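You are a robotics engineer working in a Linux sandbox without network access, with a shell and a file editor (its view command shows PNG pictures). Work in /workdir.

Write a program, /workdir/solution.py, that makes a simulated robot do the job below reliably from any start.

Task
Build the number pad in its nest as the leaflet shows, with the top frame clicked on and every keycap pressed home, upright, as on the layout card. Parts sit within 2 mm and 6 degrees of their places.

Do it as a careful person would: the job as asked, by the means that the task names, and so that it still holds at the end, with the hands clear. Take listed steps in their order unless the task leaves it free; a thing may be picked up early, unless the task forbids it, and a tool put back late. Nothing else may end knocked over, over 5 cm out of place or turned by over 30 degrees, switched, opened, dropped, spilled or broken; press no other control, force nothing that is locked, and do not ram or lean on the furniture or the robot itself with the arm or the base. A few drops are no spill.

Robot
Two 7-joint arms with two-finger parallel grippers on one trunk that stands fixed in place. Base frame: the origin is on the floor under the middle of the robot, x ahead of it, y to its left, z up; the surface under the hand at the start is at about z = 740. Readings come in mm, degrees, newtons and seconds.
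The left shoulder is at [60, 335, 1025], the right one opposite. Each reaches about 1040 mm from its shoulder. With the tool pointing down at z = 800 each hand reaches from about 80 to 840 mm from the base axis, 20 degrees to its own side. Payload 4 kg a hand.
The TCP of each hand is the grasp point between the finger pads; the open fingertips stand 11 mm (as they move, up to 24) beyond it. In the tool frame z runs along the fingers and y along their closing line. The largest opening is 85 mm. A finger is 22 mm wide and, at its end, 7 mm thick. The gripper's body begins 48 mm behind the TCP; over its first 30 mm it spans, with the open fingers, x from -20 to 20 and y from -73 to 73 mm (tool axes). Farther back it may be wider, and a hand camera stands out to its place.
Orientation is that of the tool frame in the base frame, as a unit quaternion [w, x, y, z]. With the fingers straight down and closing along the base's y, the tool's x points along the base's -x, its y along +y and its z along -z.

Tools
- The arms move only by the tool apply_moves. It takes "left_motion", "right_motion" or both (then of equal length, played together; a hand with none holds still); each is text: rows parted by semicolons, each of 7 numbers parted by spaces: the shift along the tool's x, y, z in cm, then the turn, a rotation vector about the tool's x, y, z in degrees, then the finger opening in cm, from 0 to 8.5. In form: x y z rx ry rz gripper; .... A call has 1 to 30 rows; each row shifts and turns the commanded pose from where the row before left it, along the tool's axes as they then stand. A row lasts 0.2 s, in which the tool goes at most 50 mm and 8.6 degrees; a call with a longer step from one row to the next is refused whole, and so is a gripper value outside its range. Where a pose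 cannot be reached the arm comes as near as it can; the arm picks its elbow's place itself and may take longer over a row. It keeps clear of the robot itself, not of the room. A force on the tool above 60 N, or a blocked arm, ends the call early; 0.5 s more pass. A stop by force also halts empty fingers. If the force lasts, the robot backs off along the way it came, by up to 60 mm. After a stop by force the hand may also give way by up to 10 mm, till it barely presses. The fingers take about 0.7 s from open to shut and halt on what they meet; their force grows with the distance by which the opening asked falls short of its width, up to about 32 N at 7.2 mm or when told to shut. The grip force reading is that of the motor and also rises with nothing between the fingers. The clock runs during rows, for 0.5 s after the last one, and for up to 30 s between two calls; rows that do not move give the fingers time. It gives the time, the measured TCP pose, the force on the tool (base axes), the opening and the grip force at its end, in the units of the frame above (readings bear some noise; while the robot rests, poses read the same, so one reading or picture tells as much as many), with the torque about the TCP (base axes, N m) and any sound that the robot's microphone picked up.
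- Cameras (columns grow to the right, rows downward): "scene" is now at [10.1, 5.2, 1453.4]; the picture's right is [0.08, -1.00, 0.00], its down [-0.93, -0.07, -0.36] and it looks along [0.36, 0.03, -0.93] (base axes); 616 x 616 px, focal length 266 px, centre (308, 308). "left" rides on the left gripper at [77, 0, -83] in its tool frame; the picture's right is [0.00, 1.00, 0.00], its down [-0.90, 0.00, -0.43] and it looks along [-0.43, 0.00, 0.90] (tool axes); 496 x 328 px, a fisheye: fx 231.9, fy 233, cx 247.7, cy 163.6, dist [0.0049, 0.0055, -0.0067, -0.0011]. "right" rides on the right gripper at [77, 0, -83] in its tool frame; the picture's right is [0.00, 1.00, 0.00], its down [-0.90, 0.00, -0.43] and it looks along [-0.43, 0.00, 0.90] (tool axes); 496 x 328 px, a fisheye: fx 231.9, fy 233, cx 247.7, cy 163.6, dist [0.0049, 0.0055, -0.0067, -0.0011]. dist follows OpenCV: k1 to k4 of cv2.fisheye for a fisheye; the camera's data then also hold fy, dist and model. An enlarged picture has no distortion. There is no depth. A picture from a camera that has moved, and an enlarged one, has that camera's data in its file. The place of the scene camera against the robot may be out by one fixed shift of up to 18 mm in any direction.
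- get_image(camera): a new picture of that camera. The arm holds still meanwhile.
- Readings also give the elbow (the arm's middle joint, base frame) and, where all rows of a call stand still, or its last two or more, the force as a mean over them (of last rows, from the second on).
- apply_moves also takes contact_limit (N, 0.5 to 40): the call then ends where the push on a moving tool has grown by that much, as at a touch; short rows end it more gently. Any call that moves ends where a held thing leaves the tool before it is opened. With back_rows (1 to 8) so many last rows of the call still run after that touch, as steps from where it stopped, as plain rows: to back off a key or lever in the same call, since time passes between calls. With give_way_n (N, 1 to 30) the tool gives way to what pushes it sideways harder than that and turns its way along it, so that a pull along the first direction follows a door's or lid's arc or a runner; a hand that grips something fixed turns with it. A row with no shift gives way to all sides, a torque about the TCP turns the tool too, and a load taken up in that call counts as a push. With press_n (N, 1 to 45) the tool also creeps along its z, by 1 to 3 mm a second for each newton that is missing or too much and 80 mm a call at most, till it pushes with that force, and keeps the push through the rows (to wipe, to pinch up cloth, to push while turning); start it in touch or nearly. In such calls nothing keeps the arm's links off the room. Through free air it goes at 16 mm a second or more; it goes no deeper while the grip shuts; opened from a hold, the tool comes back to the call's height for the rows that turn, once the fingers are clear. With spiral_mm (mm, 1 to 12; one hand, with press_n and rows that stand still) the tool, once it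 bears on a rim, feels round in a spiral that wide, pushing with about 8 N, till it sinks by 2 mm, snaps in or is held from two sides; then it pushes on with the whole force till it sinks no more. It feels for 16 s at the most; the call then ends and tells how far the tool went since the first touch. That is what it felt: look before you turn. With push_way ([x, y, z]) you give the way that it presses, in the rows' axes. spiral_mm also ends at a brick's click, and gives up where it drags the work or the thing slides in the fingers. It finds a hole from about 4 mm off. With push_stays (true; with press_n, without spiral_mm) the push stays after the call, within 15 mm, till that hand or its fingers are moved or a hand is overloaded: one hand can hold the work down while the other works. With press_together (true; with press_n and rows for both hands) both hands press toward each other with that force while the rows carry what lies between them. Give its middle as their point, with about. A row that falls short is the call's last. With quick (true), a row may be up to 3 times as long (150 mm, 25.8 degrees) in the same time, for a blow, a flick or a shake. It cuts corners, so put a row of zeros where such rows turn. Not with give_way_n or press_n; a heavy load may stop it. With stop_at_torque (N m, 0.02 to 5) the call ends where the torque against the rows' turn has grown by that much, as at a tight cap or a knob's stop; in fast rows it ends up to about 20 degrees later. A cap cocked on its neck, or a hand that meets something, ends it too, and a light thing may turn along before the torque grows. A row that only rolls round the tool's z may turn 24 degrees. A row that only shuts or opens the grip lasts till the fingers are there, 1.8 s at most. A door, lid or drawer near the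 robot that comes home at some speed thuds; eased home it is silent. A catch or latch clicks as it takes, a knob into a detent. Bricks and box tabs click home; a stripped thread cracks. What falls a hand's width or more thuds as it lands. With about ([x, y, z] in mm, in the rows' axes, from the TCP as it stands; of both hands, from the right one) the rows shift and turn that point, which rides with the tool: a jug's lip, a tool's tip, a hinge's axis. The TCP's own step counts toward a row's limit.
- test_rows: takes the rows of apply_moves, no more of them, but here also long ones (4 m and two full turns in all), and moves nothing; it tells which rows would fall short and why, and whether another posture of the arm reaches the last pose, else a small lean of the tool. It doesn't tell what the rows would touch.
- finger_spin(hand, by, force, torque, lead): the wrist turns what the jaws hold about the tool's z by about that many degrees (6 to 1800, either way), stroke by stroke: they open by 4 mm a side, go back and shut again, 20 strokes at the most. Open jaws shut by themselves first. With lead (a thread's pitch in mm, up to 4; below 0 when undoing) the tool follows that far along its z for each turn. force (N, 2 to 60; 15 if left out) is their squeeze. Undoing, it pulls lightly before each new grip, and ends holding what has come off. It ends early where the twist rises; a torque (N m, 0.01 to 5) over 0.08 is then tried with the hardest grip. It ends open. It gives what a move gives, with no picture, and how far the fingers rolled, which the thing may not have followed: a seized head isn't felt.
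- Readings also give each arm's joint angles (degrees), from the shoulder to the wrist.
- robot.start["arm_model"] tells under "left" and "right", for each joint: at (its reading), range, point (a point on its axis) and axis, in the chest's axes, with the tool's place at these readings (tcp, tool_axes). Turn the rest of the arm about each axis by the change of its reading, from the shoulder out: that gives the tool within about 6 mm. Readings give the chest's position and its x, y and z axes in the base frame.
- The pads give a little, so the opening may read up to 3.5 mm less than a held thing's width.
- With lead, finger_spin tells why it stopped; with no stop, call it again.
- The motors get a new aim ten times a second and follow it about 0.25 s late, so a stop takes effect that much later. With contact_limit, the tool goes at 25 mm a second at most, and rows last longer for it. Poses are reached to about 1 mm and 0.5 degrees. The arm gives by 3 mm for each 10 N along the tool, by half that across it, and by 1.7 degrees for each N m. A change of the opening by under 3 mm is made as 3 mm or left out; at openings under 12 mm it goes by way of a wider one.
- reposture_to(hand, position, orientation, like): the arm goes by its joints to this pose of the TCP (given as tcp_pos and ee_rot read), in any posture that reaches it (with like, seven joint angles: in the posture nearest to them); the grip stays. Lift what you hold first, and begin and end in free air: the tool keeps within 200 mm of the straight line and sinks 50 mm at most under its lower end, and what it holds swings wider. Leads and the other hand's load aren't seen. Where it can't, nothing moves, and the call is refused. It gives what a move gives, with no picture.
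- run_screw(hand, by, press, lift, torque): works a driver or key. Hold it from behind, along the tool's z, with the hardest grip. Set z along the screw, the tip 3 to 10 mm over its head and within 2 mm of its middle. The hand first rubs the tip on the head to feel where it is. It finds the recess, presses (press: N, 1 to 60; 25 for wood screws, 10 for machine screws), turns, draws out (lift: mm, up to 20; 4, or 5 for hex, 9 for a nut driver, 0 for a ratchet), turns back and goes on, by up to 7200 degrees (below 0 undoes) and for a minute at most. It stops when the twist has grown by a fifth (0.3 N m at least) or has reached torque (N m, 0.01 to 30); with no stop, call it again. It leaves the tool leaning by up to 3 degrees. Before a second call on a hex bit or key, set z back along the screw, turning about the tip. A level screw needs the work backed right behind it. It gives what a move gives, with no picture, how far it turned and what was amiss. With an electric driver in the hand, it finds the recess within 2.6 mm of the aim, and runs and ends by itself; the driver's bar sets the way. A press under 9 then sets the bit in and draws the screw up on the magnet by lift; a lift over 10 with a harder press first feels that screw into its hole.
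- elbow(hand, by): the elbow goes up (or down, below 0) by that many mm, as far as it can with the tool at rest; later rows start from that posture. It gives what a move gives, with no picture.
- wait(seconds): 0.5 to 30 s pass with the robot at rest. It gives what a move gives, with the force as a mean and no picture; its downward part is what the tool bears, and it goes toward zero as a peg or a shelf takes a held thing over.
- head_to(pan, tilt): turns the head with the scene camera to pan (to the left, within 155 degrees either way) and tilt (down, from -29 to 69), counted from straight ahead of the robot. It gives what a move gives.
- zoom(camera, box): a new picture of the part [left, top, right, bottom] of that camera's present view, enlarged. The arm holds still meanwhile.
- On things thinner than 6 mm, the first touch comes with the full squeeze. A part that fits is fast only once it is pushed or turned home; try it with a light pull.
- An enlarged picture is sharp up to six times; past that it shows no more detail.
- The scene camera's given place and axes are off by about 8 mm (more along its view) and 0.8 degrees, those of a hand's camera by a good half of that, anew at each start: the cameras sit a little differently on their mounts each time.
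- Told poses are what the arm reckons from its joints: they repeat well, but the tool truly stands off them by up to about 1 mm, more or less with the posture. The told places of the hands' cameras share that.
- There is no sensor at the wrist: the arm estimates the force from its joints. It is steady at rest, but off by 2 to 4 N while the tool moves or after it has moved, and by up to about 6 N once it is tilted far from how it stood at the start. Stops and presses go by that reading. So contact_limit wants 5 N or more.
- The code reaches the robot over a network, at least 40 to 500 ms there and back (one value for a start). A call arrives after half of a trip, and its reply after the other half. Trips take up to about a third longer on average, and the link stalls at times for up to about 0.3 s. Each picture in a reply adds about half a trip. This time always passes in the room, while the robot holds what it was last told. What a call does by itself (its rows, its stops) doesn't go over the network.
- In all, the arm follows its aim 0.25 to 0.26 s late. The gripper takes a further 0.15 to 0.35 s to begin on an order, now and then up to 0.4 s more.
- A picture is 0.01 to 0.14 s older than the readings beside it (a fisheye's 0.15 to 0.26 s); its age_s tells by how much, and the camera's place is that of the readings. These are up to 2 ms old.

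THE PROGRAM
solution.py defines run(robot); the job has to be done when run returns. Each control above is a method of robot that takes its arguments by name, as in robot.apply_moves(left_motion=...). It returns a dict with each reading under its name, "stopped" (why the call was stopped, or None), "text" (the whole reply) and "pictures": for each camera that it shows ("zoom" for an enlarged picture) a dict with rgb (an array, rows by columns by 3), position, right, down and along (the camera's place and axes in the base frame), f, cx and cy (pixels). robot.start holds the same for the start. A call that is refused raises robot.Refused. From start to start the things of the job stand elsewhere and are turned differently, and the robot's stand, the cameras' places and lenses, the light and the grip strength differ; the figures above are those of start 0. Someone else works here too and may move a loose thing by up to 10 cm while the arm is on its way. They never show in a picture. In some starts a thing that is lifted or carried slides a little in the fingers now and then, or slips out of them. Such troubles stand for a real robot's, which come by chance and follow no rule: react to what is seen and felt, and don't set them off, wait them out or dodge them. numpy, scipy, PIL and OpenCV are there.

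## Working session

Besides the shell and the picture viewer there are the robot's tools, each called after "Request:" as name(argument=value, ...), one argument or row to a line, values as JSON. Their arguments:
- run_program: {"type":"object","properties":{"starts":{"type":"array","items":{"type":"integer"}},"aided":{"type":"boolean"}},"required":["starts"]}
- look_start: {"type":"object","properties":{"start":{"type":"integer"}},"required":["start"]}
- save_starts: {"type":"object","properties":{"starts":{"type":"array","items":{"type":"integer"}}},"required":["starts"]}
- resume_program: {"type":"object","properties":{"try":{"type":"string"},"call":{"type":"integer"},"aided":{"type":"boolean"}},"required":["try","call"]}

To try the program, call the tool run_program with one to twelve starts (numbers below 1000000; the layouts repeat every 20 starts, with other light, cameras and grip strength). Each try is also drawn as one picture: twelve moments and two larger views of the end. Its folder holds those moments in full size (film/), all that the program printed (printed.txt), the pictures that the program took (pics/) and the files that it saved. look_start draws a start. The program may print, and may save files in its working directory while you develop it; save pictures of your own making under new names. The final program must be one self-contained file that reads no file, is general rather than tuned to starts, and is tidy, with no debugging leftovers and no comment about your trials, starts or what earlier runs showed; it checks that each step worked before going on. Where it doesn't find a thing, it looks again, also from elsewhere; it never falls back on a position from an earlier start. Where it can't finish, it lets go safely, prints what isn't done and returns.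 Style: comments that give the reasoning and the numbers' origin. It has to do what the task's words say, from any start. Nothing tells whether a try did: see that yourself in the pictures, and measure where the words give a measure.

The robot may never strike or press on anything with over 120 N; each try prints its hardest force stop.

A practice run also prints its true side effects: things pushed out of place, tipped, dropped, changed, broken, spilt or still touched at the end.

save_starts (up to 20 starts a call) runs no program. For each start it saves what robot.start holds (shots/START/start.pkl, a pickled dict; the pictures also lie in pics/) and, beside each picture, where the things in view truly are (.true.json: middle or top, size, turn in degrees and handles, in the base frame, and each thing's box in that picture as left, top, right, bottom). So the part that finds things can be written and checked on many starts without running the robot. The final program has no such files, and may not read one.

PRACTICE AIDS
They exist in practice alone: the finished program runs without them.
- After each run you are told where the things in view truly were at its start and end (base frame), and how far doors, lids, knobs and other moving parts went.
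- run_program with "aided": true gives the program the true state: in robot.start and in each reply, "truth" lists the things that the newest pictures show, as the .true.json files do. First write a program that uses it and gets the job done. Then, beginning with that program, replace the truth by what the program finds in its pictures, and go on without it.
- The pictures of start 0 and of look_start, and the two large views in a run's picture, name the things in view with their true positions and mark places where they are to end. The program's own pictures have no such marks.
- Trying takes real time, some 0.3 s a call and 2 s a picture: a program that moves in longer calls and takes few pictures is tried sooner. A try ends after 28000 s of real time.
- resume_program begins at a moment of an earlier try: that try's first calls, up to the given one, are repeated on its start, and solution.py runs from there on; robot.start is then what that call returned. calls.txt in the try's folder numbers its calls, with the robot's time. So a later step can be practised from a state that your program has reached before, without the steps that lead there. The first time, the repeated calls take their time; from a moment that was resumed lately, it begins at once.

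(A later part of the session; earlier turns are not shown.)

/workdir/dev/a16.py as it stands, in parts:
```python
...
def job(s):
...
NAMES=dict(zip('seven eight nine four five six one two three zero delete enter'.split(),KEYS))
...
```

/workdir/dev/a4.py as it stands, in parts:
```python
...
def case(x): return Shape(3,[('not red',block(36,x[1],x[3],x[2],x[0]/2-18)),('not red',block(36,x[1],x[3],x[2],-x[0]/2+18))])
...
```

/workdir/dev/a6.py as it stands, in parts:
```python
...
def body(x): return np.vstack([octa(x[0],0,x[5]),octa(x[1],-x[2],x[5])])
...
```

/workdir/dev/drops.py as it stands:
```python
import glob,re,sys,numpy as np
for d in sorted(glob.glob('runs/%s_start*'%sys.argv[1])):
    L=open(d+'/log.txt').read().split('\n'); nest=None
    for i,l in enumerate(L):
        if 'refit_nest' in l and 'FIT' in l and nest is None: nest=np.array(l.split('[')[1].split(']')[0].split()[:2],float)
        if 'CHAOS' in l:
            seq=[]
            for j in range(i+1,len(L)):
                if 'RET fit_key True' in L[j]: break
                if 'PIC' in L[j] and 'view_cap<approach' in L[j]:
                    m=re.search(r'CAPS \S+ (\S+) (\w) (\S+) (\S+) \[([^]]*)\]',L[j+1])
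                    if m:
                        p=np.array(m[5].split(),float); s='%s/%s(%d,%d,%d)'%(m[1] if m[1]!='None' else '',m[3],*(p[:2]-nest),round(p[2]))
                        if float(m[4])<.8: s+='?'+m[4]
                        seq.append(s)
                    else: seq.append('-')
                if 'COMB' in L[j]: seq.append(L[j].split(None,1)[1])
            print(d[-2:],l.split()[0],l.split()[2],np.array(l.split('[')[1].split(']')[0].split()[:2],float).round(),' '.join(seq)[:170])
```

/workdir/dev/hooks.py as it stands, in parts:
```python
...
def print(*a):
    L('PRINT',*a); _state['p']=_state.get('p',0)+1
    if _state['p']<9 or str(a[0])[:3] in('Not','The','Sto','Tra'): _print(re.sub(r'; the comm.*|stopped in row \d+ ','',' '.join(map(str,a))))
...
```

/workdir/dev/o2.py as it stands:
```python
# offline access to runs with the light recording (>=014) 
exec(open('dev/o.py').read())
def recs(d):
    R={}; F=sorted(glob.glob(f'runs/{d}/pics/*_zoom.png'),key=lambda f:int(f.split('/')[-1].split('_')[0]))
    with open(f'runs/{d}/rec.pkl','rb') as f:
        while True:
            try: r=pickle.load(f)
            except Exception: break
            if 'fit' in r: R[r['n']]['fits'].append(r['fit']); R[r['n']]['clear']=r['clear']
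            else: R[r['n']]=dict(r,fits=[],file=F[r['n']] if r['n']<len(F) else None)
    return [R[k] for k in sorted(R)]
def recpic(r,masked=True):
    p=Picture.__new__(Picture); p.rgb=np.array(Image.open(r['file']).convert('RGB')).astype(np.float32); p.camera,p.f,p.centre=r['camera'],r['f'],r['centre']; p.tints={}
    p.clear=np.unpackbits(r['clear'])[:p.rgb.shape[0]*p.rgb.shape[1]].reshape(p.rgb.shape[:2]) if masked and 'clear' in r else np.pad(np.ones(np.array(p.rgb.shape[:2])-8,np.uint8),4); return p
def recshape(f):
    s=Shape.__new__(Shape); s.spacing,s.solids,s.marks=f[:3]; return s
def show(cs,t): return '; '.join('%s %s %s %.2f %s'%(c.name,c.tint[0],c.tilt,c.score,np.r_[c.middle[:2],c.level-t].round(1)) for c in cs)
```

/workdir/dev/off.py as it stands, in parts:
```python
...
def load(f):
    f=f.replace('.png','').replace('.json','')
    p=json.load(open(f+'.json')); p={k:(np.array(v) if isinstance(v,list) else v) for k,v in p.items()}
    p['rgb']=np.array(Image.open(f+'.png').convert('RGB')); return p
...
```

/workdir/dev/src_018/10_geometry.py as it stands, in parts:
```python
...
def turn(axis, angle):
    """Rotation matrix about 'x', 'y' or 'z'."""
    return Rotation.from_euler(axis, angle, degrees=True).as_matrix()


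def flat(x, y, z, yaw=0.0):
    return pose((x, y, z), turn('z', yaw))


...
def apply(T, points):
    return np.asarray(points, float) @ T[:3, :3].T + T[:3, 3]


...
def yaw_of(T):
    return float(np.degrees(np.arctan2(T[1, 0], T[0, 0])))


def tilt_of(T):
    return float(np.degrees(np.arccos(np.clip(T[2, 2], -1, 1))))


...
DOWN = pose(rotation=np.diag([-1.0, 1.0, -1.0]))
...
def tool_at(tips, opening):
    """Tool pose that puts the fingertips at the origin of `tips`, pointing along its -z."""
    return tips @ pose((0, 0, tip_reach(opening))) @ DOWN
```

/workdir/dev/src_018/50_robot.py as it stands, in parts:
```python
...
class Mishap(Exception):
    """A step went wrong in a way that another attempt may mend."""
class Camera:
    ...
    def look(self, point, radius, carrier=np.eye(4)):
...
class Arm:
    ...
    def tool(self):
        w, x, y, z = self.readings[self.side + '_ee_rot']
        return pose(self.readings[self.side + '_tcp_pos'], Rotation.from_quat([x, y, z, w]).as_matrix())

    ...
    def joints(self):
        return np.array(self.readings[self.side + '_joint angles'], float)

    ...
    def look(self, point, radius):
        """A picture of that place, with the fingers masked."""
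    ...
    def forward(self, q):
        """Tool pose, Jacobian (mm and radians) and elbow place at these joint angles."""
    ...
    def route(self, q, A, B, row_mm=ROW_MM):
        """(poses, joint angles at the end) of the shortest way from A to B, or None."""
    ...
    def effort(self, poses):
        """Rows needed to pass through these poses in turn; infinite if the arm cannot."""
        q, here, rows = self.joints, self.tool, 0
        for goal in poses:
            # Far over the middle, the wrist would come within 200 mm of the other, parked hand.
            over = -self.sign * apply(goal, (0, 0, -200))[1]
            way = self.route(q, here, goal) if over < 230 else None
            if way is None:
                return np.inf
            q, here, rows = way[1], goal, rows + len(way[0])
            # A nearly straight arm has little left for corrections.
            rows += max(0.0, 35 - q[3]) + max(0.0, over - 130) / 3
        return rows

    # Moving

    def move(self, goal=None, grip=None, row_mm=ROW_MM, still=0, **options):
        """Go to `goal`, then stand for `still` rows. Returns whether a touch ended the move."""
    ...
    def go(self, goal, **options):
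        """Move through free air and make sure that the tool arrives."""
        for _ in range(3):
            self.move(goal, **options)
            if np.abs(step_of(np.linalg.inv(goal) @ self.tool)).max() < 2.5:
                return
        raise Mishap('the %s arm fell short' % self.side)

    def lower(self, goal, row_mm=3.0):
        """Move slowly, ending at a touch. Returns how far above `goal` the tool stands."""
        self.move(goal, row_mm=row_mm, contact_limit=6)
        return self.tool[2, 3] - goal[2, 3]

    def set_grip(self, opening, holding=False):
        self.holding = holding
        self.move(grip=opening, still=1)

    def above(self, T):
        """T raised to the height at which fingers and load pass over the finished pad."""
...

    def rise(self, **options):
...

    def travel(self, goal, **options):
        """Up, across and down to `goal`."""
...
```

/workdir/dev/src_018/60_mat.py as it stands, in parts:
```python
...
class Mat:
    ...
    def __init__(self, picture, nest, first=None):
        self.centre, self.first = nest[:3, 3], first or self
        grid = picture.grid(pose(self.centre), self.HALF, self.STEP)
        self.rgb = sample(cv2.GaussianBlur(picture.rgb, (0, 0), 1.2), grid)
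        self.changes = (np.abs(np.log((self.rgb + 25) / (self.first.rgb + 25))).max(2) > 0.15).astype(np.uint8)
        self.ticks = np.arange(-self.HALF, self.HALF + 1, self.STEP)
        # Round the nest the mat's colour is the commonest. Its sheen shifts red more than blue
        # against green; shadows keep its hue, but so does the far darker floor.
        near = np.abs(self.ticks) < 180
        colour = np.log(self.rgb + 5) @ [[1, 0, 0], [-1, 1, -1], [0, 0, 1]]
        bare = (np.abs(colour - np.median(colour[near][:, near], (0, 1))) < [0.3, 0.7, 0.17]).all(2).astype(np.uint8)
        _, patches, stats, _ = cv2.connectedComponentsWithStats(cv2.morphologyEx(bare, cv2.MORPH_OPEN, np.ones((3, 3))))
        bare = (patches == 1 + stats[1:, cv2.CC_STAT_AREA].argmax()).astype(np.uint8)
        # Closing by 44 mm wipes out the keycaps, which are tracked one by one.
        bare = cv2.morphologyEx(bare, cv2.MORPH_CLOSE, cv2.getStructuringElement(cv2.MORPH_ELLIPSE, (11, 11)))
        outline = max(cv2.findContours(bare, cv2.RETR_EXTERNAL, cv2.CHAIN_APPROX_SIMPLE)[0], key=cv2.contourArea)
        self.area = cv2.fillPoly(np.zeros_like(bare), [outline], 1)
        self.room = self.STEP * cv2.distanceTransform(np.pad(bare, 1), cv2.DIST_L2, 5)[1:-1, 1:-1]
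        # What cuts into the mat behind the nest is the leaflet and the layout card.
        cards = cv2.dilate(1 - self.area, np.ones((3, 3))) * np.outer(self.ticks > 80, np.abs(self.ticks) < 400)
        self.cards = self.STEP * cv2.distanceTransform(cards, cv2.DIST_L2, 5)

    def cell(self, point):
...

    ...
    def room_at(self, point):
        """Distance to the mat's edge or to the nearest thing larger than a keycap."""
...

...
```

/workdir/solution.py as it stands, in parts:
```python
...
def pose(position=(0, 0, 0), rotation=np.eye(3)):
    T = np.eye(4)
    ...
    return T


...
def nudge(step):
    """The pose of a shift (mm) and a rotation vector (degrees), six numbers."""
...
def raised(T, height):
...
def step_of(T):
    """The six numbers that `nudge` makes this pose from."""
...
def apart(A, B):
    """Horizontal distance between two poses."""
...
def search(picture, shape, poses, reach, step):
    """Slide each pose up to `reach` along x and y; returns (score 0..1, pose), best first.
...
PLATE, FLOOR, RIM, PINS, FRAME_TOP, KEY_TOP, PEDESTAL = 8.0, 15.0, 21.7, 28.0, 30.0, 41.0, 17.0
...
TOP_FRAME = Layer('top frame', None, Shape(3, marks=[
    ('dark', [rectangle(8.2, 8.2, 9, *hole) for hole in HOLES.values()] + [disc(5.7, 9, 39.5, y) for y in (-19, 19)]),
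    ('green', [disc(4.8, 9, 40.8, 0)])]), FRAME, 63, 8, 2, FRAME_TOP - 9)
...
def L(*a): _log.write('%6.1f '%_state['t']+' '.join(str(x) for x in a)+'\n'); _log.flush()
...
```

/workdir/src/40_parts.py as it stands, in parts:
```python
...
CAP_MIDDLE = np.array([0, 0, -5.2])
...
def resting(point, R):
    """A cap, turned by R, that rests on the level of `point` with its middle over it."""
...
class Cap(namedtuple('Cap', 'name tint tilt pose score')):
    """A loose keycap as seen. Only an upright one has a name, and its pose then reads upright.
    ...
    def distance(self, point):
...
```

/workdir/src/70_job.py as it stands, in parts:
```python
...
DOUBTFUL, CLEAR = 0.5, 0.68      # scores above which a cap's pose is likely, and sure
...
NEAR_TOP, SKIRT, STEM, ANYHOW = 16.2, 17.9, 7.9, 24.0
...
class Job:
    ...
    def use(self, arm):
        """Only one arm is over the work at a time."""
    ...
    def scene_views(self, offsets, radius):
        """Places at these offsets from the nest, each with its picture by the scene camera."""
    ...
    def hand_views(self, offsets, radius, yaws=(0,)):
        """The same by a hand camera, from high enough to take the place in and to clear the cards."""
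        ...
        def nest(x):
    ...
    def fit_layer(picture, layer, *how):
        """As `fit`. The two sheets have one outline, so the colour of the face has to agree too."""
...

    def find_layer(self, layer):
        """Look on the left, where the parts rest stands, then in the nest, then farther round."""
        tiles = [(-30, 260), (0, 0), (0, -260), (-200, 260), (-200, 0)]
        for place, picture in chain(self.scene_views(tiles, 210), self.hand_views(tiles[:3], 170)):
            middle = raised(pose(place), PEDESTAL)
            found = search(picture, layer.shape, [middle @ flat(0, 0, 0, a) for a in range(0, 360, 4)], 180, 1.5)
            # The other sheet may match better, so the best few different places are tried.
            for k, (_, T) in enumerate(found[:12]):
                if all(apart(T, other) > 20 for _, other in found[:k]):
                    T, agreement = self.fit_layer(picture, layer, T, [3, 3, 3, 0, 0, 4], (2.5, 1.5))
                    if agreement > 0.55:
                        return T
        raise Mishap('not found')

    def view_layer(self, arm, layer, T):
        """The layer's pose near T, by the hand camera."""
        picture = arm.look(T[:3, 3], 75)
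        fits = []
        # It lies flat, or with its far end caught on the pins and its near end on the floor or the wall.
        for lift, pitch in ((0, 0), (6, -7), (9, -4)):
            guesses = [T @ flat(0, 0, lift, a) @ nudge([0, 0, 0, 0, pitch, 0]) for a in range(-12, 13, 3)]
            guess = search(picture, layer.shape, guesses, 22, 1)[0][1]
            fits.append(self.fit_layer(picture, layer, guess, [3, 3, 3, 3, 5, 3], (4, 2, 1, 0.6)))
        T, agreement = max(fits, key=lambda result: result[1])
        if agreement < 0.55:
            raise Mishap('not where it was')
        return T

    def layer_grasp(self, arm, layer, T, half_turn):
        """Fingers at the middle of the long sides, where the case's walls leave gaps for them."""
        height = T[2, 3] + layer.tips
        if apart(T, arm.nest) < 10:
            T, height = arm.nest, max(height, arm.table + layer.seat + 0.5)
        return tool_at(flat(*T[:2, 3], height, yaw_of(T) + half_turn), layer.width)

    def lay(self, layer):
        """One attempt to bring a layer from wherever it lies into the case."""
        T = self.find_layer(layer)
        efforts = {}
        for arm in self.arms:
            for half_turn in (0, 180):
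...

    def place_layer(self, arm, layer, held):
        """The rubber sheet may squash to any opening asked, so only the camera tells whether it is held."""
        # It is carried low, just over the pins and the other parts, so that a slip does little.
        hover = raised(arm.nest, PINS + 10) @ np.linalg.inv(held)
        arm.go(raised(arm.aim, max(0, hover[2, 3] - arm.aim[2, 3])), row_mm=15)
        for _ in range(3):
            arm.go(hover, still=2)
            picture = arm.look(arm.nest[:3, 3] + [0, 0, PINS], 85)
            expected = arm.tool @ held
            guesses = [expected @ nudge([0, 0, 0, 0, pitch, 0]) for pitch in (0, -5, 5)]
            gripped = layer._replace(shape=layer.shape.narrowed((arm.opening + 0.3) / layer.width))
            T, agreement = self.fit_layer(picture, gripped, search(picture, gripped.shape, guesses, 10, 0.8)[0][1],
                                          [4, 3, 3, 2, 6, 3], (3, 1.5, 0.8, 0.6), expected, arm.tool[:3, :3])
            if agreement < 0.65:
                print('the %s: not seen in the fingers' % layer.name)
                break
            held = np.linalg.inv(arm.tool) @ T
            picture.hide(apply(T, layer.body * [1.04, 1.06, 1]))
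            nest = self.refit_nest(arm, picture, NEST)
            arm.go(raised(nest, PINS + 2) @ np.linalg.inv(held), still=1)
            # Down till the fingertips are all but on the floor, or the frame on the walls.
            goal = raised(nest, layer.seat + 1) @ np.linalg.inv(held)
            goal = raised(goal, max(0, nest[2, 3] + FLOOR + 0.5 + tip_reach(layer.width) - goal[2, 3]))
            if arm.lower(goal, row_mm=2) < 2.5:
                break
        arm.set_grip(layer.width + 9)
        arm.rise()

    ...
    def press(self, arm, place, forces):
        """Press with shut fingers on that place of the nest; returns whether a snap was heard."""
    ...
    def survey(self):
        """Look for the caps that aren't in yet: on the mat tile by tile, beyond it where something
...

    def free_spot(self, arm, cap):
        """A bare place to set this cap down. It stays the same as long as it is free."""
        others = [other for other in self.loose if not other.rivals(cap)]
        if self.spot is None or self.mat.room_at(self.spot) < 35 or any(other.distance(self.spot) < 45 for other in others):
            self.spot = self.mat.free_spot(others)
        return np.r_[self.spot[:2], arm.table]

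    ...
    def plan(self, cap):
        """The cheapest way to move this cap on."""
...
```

```bash
cd /workdir; python3 - <<'E' | sed -E 's/\[ +/[/g; s/ +/ /g'
import pickle,numpy as np
rows=[r for r in pickle.load(open('/tmp/rows.pkl','rb')) if r[6] is not None]
real=np.array([np.hypot(*r[7][:2]) for r in rows]); pred=np.array([np.hypot(*r[8][:2]) for r in rows]); err=np.array([np.linalg.norm(r[7]-r[8]) for r in rows])
print(np.percentile(real,[0,.2,1,5,20,50]).round())
for lo,hi in((0,100),(100,130),(130,160),(160,190),(190,220),(220,260),(260,900)):
    m=(pred>=lo)&(pred<hi); print(lo,hi,m.sum(),np.percentile(err[m],[50,90,100]).round() if m.any() else '')
q6=np.array([abs(r[6][5]) for r in rows])
for lo,hi in((0,10),(10,20),(20,30),(30,40),(40,200)):
    m=(q6>=lo)&(q6<hi); print('q6',lo,hi,m.sum(),np.percentile(err[m],[50,90,100]).round() if m.any() else '')
for i in np.argsort(-err)[8:24]: r=rows[i]; print(*r[:4],r[4].astype(int),r[5].astype(int),r[6].astype(int),r[7].astype(int),r[8].astype(int))
E
```

```text
[31. 46. 130. 217. 328. 408.]
0 100 10 [4. 338. 486.]
100 130 7 [30. 335. 340.]
130 160 15 [10. 362. 443.]
160 190 19 [5. 43. 82.]
190 220 23 [3. 26. 57.]
220 260 48 [2. 22. 49.]
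260 900 1277 [3. 30. 335.]
q6 0 10 69 [1. 321. 486.]
q6 10 20 6 [10. 89. 102.]
q6 20 30 21 [1. 28. 121.]
q6 30 40 110 [6. 29. 206.]
q6 40 200 1193 [3. 32. 335.]
019_start53 669.8 l travel<set_down<fit_key [73 53 27 78 -5 78 36] [67 44 -24 133 96 63 -170] [124 55 58 135 -30 -3 -49] [178 65 1329] [-132 35 1256]
019_start53 316.2 r travel<set_down<fit_key [44 55 -12 70 8 86 -6] [71 42 -19 132 95 59 -169] [126 57 62 133 51 -2 -131] [156 -67 1338] [-146 -38 1247]
014_start35 246.9 r park<use<approach [41 56 -3 57 3 67 -46] [-90 31 -99 114 32 74 115] [-48 1 -28 114 1 63 155] [47 -541 1388] [62 -342 1445]
019_start57 1520.3 r travel<set_down<fit_key [59 35 34 111 152 -43 -110] [-42 63 -62 133 121 4 -34] [-16 42 -19 133 85 -34 -3] [330 -585 1220] [331 -413 1335]
014_start30 466.9 r park<use<approach [40 41 -2 90 2 49 -42] [-93 23 -94 114 24 70 125] [-41 1 -20 114 0 64 155] [39 -487 1414] [61 -338 1445]
019_start57 1664.0 r go<travel<set_down [42 31 7 112 -6 38 -40] [93 53 29 135 -70 -27 -16] [110 65 55 135 1 -8 -90] [48 7 1275] [-65 33 1195]
014_start30 201.0 r travel<set_down<fit_key [70 36 27 105 158 -44 -114] [-20 62 -59 129 126 1 -42] [-7 49 -36 129 87 -21 -7] [403 -464 1227] [372 -375 1303]
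019_start57 347.3 r go<travel<approach [-34 11 -17 104 3 66 151] [61 49 22 86 3 71 40] [40 48 -13 85 26 76 19] [219 -53 1298] [303 -129 1302]
019_start53 970.8 l go<travel<approach [-73 46 -98 102 46 88 103] [42 36 -6 102 5 43 -9] [20 43 -40 101 35 50 -35] [246 168 1365] [329 237 1334]
019_start53 654.8 l go<travel<approach [-22 10 -2 104 0 66 154] [74 53 27 78 -5 78 36] [54 51 -9 77 19 80 15] [158 7 1275] [254 64 1286]
018_start42 586.1 r go<travel<approach [-53 14 -41 103 10 66 144] [54 28 18 119 -15 35 32] [23 30 -23 117 20 35 -3] [181 -172 1395] [254 -253 1390]
019_start57 1460.5 r park<use<clear_hands [65 45 19 84 -17 54 -53] [-66 19 -60 103 18 68 136] [-15 9 5 104 0 65 156] [105 -453 1424] [128 -354 1439]
018_start42 672.4 r go<travel<approach [-56 15 -46 103 12 67 142] [53 43 14 87 -12 52 13] [32 44 -20 86 18 52 -10] [237 -103 1331] [311 -175 1324]
014_start30 220.0 r travel<set_down<fit_key [70 36 26 104 158 -44 -117] [-19 60 -58 129 125 1 -43] [-8 49 -39 129 87 -17 -8] [399 -455 1239] [370 -381 1303]
019_start53 463.3 l go<travel<approach [-21 10 -2 104 0 66 154] [72 53 24 78 -3 78 34] [54 52 -8 77 18 80 15] [169 10 1276] [254 62 1284]
018_start42 606.3 r park<use<approach [50 43 9 86 -8 52 8] [-66 19 -61 103 18 68 135] [-18 9 0 104 0 65 154] [105 -453 1424] [125 -357 1439]
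```

```bash
cd /workdir; python3 - <<'E'
def sub(f,a,b):
    s=open(f).read(); assert s.count(a)==1,(f,a,s.count(a)); open(f,'w').write(s.replace(a,b))
sub('src/50_robot.py','''            rows += max(0.0, 35 - q[3]) + max(0.0, over - 130) / 3
''','''            rows += max(0.0, 35 - q[3]) + max(0.0, over - 130) / 3
            # Near the trunk the arm swerves by itself, into postures that this model doesn't foresee.
            rows += ELBOW_W * max(0.0, 190 - np.hypot(*self.forward(q)[2][:2]))
''')
E
cat > dev/a24.py <<'E'
# offline Monte Carlo of righting sequences
sys_argv=__import__('sys').argv; ELBOW_W=float(sys_argv[1])
exec(open('dev/a16.py').read())
def put(a,q,T):
    x,y,z,w=Rotation.from_matrix(T[:3,:3]).as_quat(); a.readings[a.side+'_joint angles']=q; a.readings[a.side+'_tcp_pos']=T[:3,3]; a.readings[a.side+'_ee_rot']=[w,x,y,z]
rng=np.random.default_rng(1); steps=[]; D=[]; Z=[]
for s in range(0,20,int(sys_argv[2])):
    j,Dd=job(s); others=[Cap(NAMES[k.split()[0]],'white',0,resting(np.r_[t['centre'][:2],740],np.eye(3)),1.2) for k,t in Dd.items() if k.endswith('keycap')]
    home={a:a.joints for a in j.arms}
    for rep in range(3):
        for a in j.arms: put(a,home[a],a.parking)
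        j.spot=None; rest=others[rep*4:]
        while True:
            p=j.nest[:3,3]+[rng.uniform(-200,170),rng.uniform(-300,150),0]
            if j.mat.room_at(p)>25 and all(c.distance(p)>35 for c in rest): break
        tilt=(180,97,48)[rep]; cap=Cap(None,'white',tilt,resting(p,turn('z',rng.uniform(0,360))@turn('y',tilt)),1.0); seq=[]
        for n in range(9):
            j.loose=rest+[cap]
            try: t=j.plan(cap)
            except Mishap: seq.append('X'); break
            a=t.arm
            for o in j.arms:
                if o is not a: put(o,home[o],o.parking)
            end=t.release@np.linalg.inv(cap.pose)@t.grasp; q,here=a.joints,a.tool; dm=999
            up=a.above(tool_at(flat(*apply(t.release,CAP_MIDDLE),yaw_of(end@DOWN)),16))
            for g in(a.above(t.grasp),t.grasp,a.above(t.grasp),a.above(end),end,a.above(end),up):
                w=a.route(q,here,g)
                if w is None: seq.append('!'); break
                q,here=w[1],g; e=a.forward(q)[2]; dm=min(dm,np.hypot(*e[:2])); Z.append(e[2])
            put(a,q,here); D.append(dm); tl=min((0,48,97,180),key=lambda v:abs(v-tilt_of(t.release)))
            seq.append('%s%d%s(%d)'%(a.side[0],tl,'A' if t.width==ANYHOW else '',dm))
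            cap=Cap(None,'white',tl,t.release,1.0)
            if tl==0: break
        steps.append(len(seq)-(4,2,1)[rep])
        if steps[-1]>1 or 'X' in seq or '!' in seq: print(s,tilt,p[:2].round(),*seq)
D=np.array(D); print('extra steps',np.bincount(np.array(steps)+1),'elbow<160: %d of %d'%((D<160).sum(),len(D)),'min z',min(Z))
E
nproc; (time python3 dev/a24.py 0 2 > /tmp/o0.txt) 2>&1 | grep real & python3 dev/a24.py 2 2 > /tmp/o2.txt; wait; cat /tmp/o0.txt; echo; cat /tmp/o2.txt
```

```text
2
real	0m26.433s
0 180 [263. 152.] l180(328) l97(295) r180(371) l97(327) r97(371) r180(349) l97(327) r180(371) l48(327)
extra steps [ 0 23  6  0  0  0  1] elbow<160: 8 of 81 min z 1083.8683103397377

0 180 [263. 152.] l180(328) l97(295) r180(371) l97(327) r97(371) r180(349) l97(327) r180(371) l48(327)
extra steps [ 0 22  7  0  0  0  1] elbow<160: 0 of 82 min z 1083.8683103397377
```

```bash
cd /workdir; sed -i 's/rows += ELBOW_W \* max/rows += 2 * max/' src/50_robot.py
cp -r src dev/src_019; python3 - <<'E'
def sub(f,a,b):
    s=open(f).read(); assert s.count(a)==1,(f,a,s.count(a)); open(f,'w').write(s.replace(a,b))
M='src/60_mat.py'; J='src/70_job.py'
s=open(M).read(); i=s.index('    def free_spot')
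open(M,'w').write(s[:i]+'''    def room_among(self, caps):
        """The room in each cell, with these caps counted too."""
        return np.min([self.room] + [np.linalg.norm(self.points - cap.middle[:2], axis=2) - 10 for cap in caps], 0)

    def free_spot(self, caps):
        """A bare place near the nest, with room for a leaning hand."""
        # Both arms work best some 450 mm straight ahead.
        merit = np.minimum(self.room_among(caps), 55) - 0.04 * np.linalg.norm(self.points - [450, 0], axis=2)
        return self.points[np.unravel_index(merit.argmax(), merit.shape)]

    def edge_at(self, y):
        """The x of the mat's near edge, which is the table's."""
        column = self.cell(np.array([0, y]))[1]
        return np.median(self.points[self.area[:, column - 10:column + 11].argmax(0), 0, 0]) - self.STEP / 2

    def way_out(self, start, caps):
        """The y at the near edge to which a layer slides from `start` with the least in its way."""
        room = self.room_among(caps)

        def crowding(y):
            way = np.linspace(start[:2], (self.edge_at(y) + 30, y), 30)
            return np.linalg.norm(way[-1] - way[0]) * sum(max(1, 45 - room[self.cell(point)]) ** 2 for point in way)

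        return min(start[1] + np.arange(-120, 121, 8), key=crowding)
''')
sub(M,'''        self.ticks = np.arange(-self.HALF, self.HALF + 1, self.STEP)
''','''        ticks = np.arange(-self.HALF, self.HALF + 1, self.STEP)
        self.points = self.centre[:2] + np.stack(np.meshgrid(ticks, ticks, indexing='ij'), -1)
''')
sub(M,'np.abs(self.ticks) < 180','np.abs(ticks) < 180')
sub(M,'np.outer(self.ticks > 80, np.abs(self.ticks) < 400)','np.outer(ticks > 80, np.abs(ticks) < 400)')
s=open(J).read(); i=s.index('    def find_layer'); k=s.index('    def place_layer')
open(J,'w').write(s[:i]+'''    def find_layer(self, layer):
        """Look on the left, where the parts rest stands, then in the nest, then farther round."""
        tiles = [(-30, 260), (0, 0), (0, -260), (-200, 260), (-200, 0)]
        for views in (self.scene_views(tiles, 210), self.hand_views(tiles[:3], 170)):
            best, most = None, 0.55
            for place, picture in views:
                middle = raised(pose(place), PEDESTAL)
                found = search(picture, layer.shape, [middle @ flat(0, 0, 0, a) for a in range(0, 360, 4)], 180, 1.5)
                # The other sheet may match better, so the best few different places are tried.
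                for k, (_, T) in enumerate(found[:12]):
                    if all(apart(T, other) > 20 for _, other in found[:k]):
                        T, agreement = self.fit_layer(picture, layer, T, [5, 5, 6, 8, 3, 4], (5, 2.5, 1.5))
                        if agreement > 0.8:
                            return T
                        if agreement > most:
                            best, most = T, agreement
            if best is not None:
                return best
        raise Mishap('not found')

    def view_layer(self, arm, layer, T):
        """The layer's pose near T, by the hand camera."""
        picture = arm.look(T[:3, 3], 75)
        best, most = None, 0.55
        # Mostly it lies flat, as high as the pedestals and the case's floor. Else its far end is
        # caught on the pins, or it has fallen and lies lower or leans sideways on something.
        for (roll, pitch), level in product(((0, 0), (0, -6), (12, 0), (-12, 0)), (PEDESTAL, 24, 8, 0)):
            guesses = [flat(*T[:2, 3], arm.table + level, yaw_of(T) + a) @ nudge([0, 0, 0, roll, pitch, 0])
                       for a in range(-12, 13, 3)]
            guess = search(picture, layer.shape, guesses, 22, 1)[0][1]
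            seen, agreement = self.fit_layer(picture, layer, guess, [3, 3, 3, 5, 5, 3], (4, 2, 1, 0.6))
            if agreement > 0.85:
                return seen
            if agreement > most:
                best, most = seen, agreement
        if best is None:
            raise Mishap('not where it was')
        return best

    def layer_grasp(self, arm, layer, T, half_turn):
        """Fingers at the middle of the long sides, where the case's walls leave gaps for them."""
        tips = flat(*T[:2, 3], T[2, 3] + layer.tips, yaw_of(T))
        if apart(T, arm.nest) < 10:
            tips = raised(arm.nest, max(tips[2, 3] - arm.table, layer.seat + 0.5))
        elif tilt_of(T) > 4:
            tips = T @ pose((0, 0, layer.tips))
        elif self.mat and T[0, 3] - self.mat.edge_at(T[1, 3]) < 18:
            # It stands over the table's edge, which the fingers pass by 7 mm.
            tips = tips @ pose(((self.mat.edge_at(T[1, 3]) - 18 - T[0, 3]) * np.sign(T[0, 0]), 0, 0))
        return tool_at(tips @ flat(0, 0, 0, half_turn), layer.width)

    def easiest(self, poses):
        """The arm and the half turn of its hand with which `poses(arm, half_turn)` are best reached."""
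        efforts = {choice: choice[0].effort(poses(*choice)) for choice in product(self.arms, (0, 180))}
        if min(efforts.values()) == np.inf:
            raise Mishap('out of reach')
        return min(efforts, key=efforts.get)

    def lay(self, layer):
        """One attempt to bring a layer from wherever it lies into the case."""
        def poses(arm, half_turn):
            grasp = self.layer_grasp(arm, layer, T, half_turn)
            target = self.layer_grasp(arm, layer, raised(arm.nest, layer.seat), half_turn)
            return [arm.above(grasp), grasp, arm.above(grasp), arm.above(target)]

        T = self.find_layer(layer)
        arm, half_turn = self.easiest(poses)
        for _ in range(4):
            hover = tool_at(flat(*T[:3, 3], yaw_of(T) + half_turn), layer.width)
            self.use(arm).travel(arm.above(hover), grip=layer.width + 12, still=2)
            T = self.view_layer(arm, layer, T)
            # In the case no corner stands more than 2.5 mm off; one on a wall or pin is 6 mm up.
            off = apply(np.linalg.inv(raised(arm.nest, layer.seat)) @ T, layer.body) - layer.body
            if np.abs(off).max() < 3:
                return layer is not TOP_FRAME or self.press(arm, pose((0, 0, FRAME_TOP)), (32, 42))
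            grasp = self.layer_grasp(arm, layer, T, half_turn)
            arm.travel(grasp @ pose((0, 0, -14)))
            if arm.lower(grasp, row_mm=4) > 1.7:
                self.slide_layer(layer, T)
                break
            arm.set_grip(layer.width - layer.squeeze, holding=True)
            self.place_layer(arm, layer, np.linalg.inv(arm.tool) @ T)
            T = raised(arm.nest, layer.seat)
        return False

    def slide_layer(self, layer, T):
        """Where the fingers can't get beside a fallen layer, their tips draw it to the table's edge."""
        self.survey()
        y = self.mat.way_out(T[:3, 3], [cap for cap in self.loose if cap.score > CLEAR])
        # Its middle stays 11 mm inside, so that it doesn't tip over.
        goal = flat(self.mat.edge_at(y) + 11, y, self.nest[2, 3], 180 * round(yaw_of(T) / 180))

        def poses(arm, half_turn):
            return [tool_at(flat(*apply(P, (0, 0, layer.body[:, 2].max())), yaw_of(P) + half_turn), 24) for P in (T, goal)]

        arm, half_turn = self.easiest(poses)
        start, end = poses(arm, half_turn)
        self.use(arm).travel(raised(start, 16), grip=24)
        arm.lower(raised(start, -6))
        # Twice what the force reading is off by while the arm moves, so that the tips stay on.
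        arm.move(raised(end, arm.aim[2, 3] - end[2, 3]), row_mm=5, press_n=8)
        arm.rise(row_mm=15)

'''+s[k:])
sub(J,'''        self.spot = self.mat.free_spot(others)
        return np.r_[self.spot[:2], arm.table]''' if 0 else "return np.r_[self.spot[:2], arm.table]","return np.r_[self.spot, arm.table]")
E
cat > dev/e9.py <<'E'
# chaos test: drop layers on their way to the nest
import random
_state['limit']=900
def _chaos():
    pl=Job.place_layer; dropped=Counter()
    def w(self,arm,layer,held):
        rnd=random.Random(int(abs(arm.tool[0,3]*1000)))
        if not dropped[layer.name]:
            dropped[layer.name]+=1
            hover=raised(arm.nest,PINS+10)@np.linalg.inv(held)
            arm.go(raised(arm.aim,max(0,hover[2,3]-arm.aim[2,3])),row_mm=15)
            path=arm.route(arm.joints,arm.aim,hover)[0]
            k=rnd.randrange(0,len(path)-1)
            steps=[step_of(np.linalg.inv(A)@B) for A,B in zip([arm.aim]+path,path)]
            rows=[' '.join('%.4f'%v for v in(*s[:3]/10,*s[3:],(arm.grip if i<k else layer.width+9)/10)) for i,s in enumerate(steps)]
            L('CHAOS',layer.name,'row',k,len(rows),apply(np.linalg.inv(arm.nest),path[k][:3,3]))
            arm.readings=self.robot.apply_moves(**{arm.side+'_motion':';'.join(rows[:30])})
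            arm.aim=arm.tool; arm.move(still=2)
        return pl(self,arm,layer,held)
    Job.place_layer=w
    def fk(self,name): raise Mishap('end of test')
    Job.fit_key=fk
    at=Job.attempt
    def w3(self,what,step,tries):
        if what.startswith('key'): raise Mishap('end of test')
        return at(self,what,step,min(tries,6))
    Job.attempt=w3
_chaos()
E
./build.sh dev dev/e9.py; grep -n "pick_layer\|self.ticks" solution.py
```

```text
1672 solution.py
```

Request:
run_program(
  starts=[42,49,52,54],
  aided=true,
)

```text
start 42: the program ran to its end; ended at 202 s after 140 calls; force stops 0; side effects: none; picture: runs/020_start42/film.png
truly, at the start (base frame, mm): green membrane middle [500.0, 182.0, 757.0], turned -61.0 degrees; blue dome sheet middle [543.0, 105.0, 759.0], turned -61.0 degrees; top frame middle [458.0, 259.0, 761.0], turned -61.0 degrees; seven keycap middle [595.0, -235.0, 749.0], turned 36.0 degrees; eight keycap middle [587.0, -124.0, 749.0], turned -74.0 degrees; nine keycap middle [538.0, -176.0, 749.0], turned -139.0 degrees; four keycap middle [307.0, 5.0, 749.0], turned -175.0 degrees; five keycap middle [271.0, -218.0, 749.0], turned 96.0 degrees; six keycap middle [311.0, -261.0, 749.0], turned -4.0 degrees; one keycap middle [587.0, -382.0, 749.0], turned -100.0 degrees; two keycap middle [430.0, -190.0, 749.0], turned 19.0 degrees; three keycap middle [380.0, -407.0, 749.0], turned 107.0 degrees; zero keycap middle [558.0, -335.0, 749.0], turned -141.0 degrees; delete keycap middle [554.0, -241.0, 749.0], turned -171.0 degrees; enter keycap middle [325.0, -187.0, 749.0], turned -27.0 degrees; key layout card middle [747.0, -348.0, 873.0], turned -69.0 degrees
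truly, at the end (base frame, mm): green membrane middle [468.0, 129.0, 752.0], turned -52.0 degrees; blue dome sheet middle [506.0, 101.0, 760.0], turned -31.0 degrees; top frame middle [459.0, 258.0, 761.0], turned -61.0 degrees; seven keycap middle [595.0, -235.0, 749.0], turned 36.0 degrees; eight keycap middle [587.0, -124.0, 749.0], turned -74.0 degrees; nine keycap middle [538.0, -176.0, 749.0], turned -139.0 degrees; four keycap middle [307.0, 5.0, 749.0], turned -175.0 degrees; five keycap middle [271.0, -218.0, 749.0], turned 96.0 degrees; six keycap middle [311.0, -261.0, 749.0], turned -4.0 degrees; one keycap middle [587.0, -382.0, 749.0], turned -100.0 degrees; two keycap middle [430.0, -190.0, 749.0], turned 19.0 degrees; three keycap middle [380.0, -407.0, 749.0], turned 107.0 degrees; zero keycap middle [558.0, -335.0, 749.0], turned -141.0 degrees; delete keycap middle [554.0, -241.0, 749.0], turned -171.0 degrees; enter keycap middle [325.0, -187.0, 749.0], turned -27.0 degrees; yellow plug middle [403.0, 562.0, 746.0], turned -180.0 degrees
the green membrane: not seen in the fingers
the green membrane: not where it was
the green membrane: not seen in the fingers
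the green membrane: not where it was
the green membrane: out of reach
the green membrane: out of reach
the green membrane: out of reach
Stopped: gave up on the green membrane
Not done: green membrane, blue dome sheet, top frame, 7, 8, 9, 4, 5, 6, 1, 2, 3, 0, DEL, ENT

start 49: the program ran to its end; ended at 197 s after 126 calls; force stops 0; side effects: none; picture: runs/020_start49/film.png
truly, at the start (base frame, mm): green membrane middle [343.0, 176.0, 757.0], turned -71.0 degrees; blue dome sheet middle [371.0, 93.0, 759.0], turned -71.0 degrees; top frame middle [314.0, 259.0, 761.0], turned -71.0 degrees; seven keycap middle [348.0, -153.0, 749.0], turned 13.0 degrees; eight keycap middle [436.0, -401.0, 749.0], turned 78.0 degrees; nine keycap middle [545.0, 47.0, 749.0], turned -113.0 degrees; four keycap middle [476.0, 33.0, 749.0], turned -7.0 degrees; five keycap middle [283.0, -261.0, 749.0], turned 118.0 degrees; six keycap middle [347.0, -67.0, 749.0], turned 73.0 degrees; one keycap middle [597.0, -160.0, 749.0], turned 107.0 degrees; two keycap middle [578.0, -450.0, 749.0], turned -28.0 degrees; three keycap middle [291.0, -86.0, 749.0], turned -11.0 degrees; zero keycap middle [544.0, -184.0, 749.0], turned 33.0 degrees; delete keycap middle [572.0, -306.0, 749.0], turned 90.0 degrees; enter keycap middle [352.0, -376.0, 749.0], turned -58.0 degrees; leaflet middle [729.0, 91.0, 873.0], turned -89.0 degrees
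truly, at the end (base frame, mm): green membrane middle [460.0, -74.0, 755.0], turned -90.0 degrees; blue dome sheet middle [460.0, -74.0, 758.0], turned -90.0 degrees; top frame middle [460.0, -74.0, 766.0], turned -90.0 degrees; seven keycap middle [348.0, -153.0, 749.0], turned 13.0 degrees; eight keycap middle [436.0, -401.0, 749.0], turned 78.0 degrees; nine keycap middle [545.0, 47.0, 749.0], turned -113.0 degrees; four keycap middle [460.0, 71.0, 749.0], turned -26.0 degrees; five keycap middle [283.0, -261.0, 749.0], turned 118.0 degrees; six keycap middle [347.0, -67.0, 749.0], turned 73.0 degrees; one keycap middle [597.0, -160.0, 749.0], turned 107.0 degrees; two keycap middle [578.0, -450.0, 749.0], turned -28.0 degrees; three keycap middle [291.0, -86.0, 749.0], turned -11.0 degrees; zero keycap middle [544.0, -184.0, 749.0], turned 33.0 degrees; delete keycap middle [572.0, -306.0, 749.0], turned 90.0 degrees; enter keycap middle [352.0, -376.0, 749.0], turned -58.0 degrees; yellow plug middle [403.0, 562.0, 746.0], turned -180.0 degrees
the green membrane: not seen in the fingers
the blue dome sheet: not seen in the fingers
the blue dome sheet: not where it was
the top frame: not seen in the fingers
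the top frame: not where it was
Stopped: end of test
Not done: 7, 8, 9, 4, 5, 6, 1, 2, 3, 0, DEL, ENT

start 52: the program ran to its end; ended at 361 s after 217 calls; force stops 0; side effects: none; picture: runs/020_start52/film.png
truly, at the start (base frame, mm): green membrane middle [488.0, 312.0, 757.0], turned -105.0 degrees; blue dome sheet middle [466.0, 227.0, 759.0], turned -105.0 degrees; top frame middle [511.0, 397.0, 761.0], turned -105.0 degrees; seven keycap middle [638.0, -64.0, 749.0], turned 23.0 degrees; eight keycap middle [631.0, 75.0, 749.0], turned 168.0 degrees; nine keycap middle [383.0, 11.0, 749.0], turned -12.0 degrees; four keycap middle [603.0, -158.0, 749.0], turned 135.0 degrees; five keycap middle [560.0, -291.0, 749.0], turned 3.0 degrees; six keycap middle [391.0, -50.0, 749.0], turned -1.0 degrees; one keycap middle [605.0, 180.0, 749.0], turned -36.0 degrees; two keycap middle [587.0, -110.0, 749.0], turned 134.0 degrees; three keycap middle [498.0, -253.0, 749.0], turned 39.0 degrees; zero keycap middle [359.0, -116.0, 749.0], turned 24.0 degrees; delete keycap middle [333.0, -67.0, 749.0], turned -116.0 degrees; enter keycap middle [402.0, -257.0, 749.0], turned -102.0 degrees; parts rest middle [488.0, 312.0, 748.0], turned -105.0 degrees
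truly, at the end (base frame, mm): green membrane middle [511.0, 75.0, 755.0], turned -90.0 degrees; blue dome sheet middle [511.0, 74.0, 758.0], turned -90.0 degrees; top frame middle [510.0, 75.0, 766.0], turned -90.0 degrees; seven keycap middle [638.0, -64.0, 749.0], turned 23.0 degrees; eight keycap middle [631.0, 75.0, 749.0], turned 168.0 degrees; nine keycap middle [383.0, 11.0, 749.0], turned -12.0 degrees; four keycap middle [603.0, -158.0, 749.0], turned 135.0 degrees; five keycap middle [560.0, -291.0, 749.0], turned 3.0 degrees; six keycap middle [391.0, -50.0, 749.0], turned -1.0 degrees; one keycap middle [605.0, 180.0, 749.0], turned -36.0 degrees; two keycap middle [587.0, -110.0, 749.0], turned 134.0 degrees; three keycap middle [498.0, -253.0, 749.0], turned 39.0 degrees; zero keycap middle [359.0, -116.0, 749.0], turned 24.0 degrees; delete keycap middle [333.0, -67.0, 749.0], turned -116.0 degrees; enter keycap middle [402.0, -257.0, 749.0], turned -102.0 degrees; yellow connector box middle [390.0, -520.0, 748.0], turned -87.0 degrees
the green membrane: not seen in the fingers
the green membrane: not where it was
the green membrane: not seen in the fingers
the green membrane: not where it was
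the green membrane: not seen in the fingers
the blue dome sheet: not seen in the fingers
the blue dome sheet: not where it was
the top frame: not seen in the fingers
Stopped: end of test
Not done: 7, 8, 9, 4, 5, 6, 1, 2, 3, 0, DEL, ENT

start 54: the program ran to its end; ended at 191 s after 119 calls; force stops 0; side effects: none; picture: runs/020_start54/film.png
truly, at the start (base frame, mm): green membrane middle [471.0, 240.0, 757.0], turned -94.0 degrees; blue dome sheet middle [465.0, 152.0, 759.0], turned -94.0 degrees; top frame middle [477.0, 328.0, 761.0], turned -94.0 degrees; seven keycap middle [555.0, -196.0, 749.0], turned 99.0 degrees; eight keycap middle [323.0, -68.0, 749.0], turned -86.0 degrees; nine keycap middle [334.0, 62.0, 749.0], turned -55.0 degrees; four keycap middle [546.0, 46.0, 749.0], turned 160.0 degrees; five keycap middle [304.0, -118.0, 749.0], turned 51.0 degrees; six keycap middle [476.0, -356.0, 749.0], turned -54.0 degrees; one keycap middle [435.0, -132.0, 749.0], turned 135.0 degrees; two keycap middle [563.0, -5.0, 749.0], turned 105.0 degrees; three keycap middle [573.0, -94.0, 749.0], turned -11.0 degrees; zero keycap middle [516.0, -117.0, 749.0], turned 145.0 degrees; delete keycap middle [385.0, -119.0, 749.0], turned 24.0 degrees; enter keycap middle [314.0, -188.0, 749.0], turned -115.0 degrees; parts rest middle [471.0, 240.0, 748.0], turned -94.0 degrees
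truly, at the end (base frame, mm): green membrane middle [347.0, 206.0, 740.0], turned -108.0 degrees; blue dome sheet middle [462.0, 156.0, 759.0], turned -95.0 degrees; top frame middle [477.0, 331.0, 761.0], turned -95.0 degrees; seven keycap middle [555.0, -196.0, 749.0], turned 99.0 degrees; eight keycap middle [323.0, -68.0, 749.0], turned -86.0 degrees; nine keycap middle [334.0, 62.0, 749.0], turned -55.0 degrees; four keycap middle [546.0, 46.0, 749.0], turned 160.0 degrees; five keycap middle [304.0, -118.0, 749.0], turned 51.0 degrees; six keycap middle [476.0, -356.0, 749.0], turned -54.0 degrees; one keycap middle [435.0, -132.0, 749.0], turned 135.0 degrees; two keycap middle [563.0, -5.0, 749.0], turned 105.0 degrees; three keycap middle [573.0, -94.0, 749.0], turned -11.0 degrees; zero keycap middle [516.0, -117.0, 749.0], turned 145.0 degrees; delete keycap middle [385.0, -119.0, 749.0], turned 24.0 degrees; enter keycap middle [314.0, -188.0, 749.0], turned -115.0 degrees; blue plug middle [309.0, 577.0, 746.0], turned -180.0 degrees
the green membrane: not seen in the fingers
the green membrane: not where it was
the green membrane: not seen in the fingers
the green membrane: not where it was
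the green membrane: not seen in the fingers
the green membrane: not where it was
the green membrane: not seen in the fingers
the green membrane: not where it was
Stopped: gave up on the green membrane
Not done: green membrane, blue dome sheet, top frame, 7, 8, 9, 4, 5, 6, 1, 2, 3, 0, DEL, ENT
```

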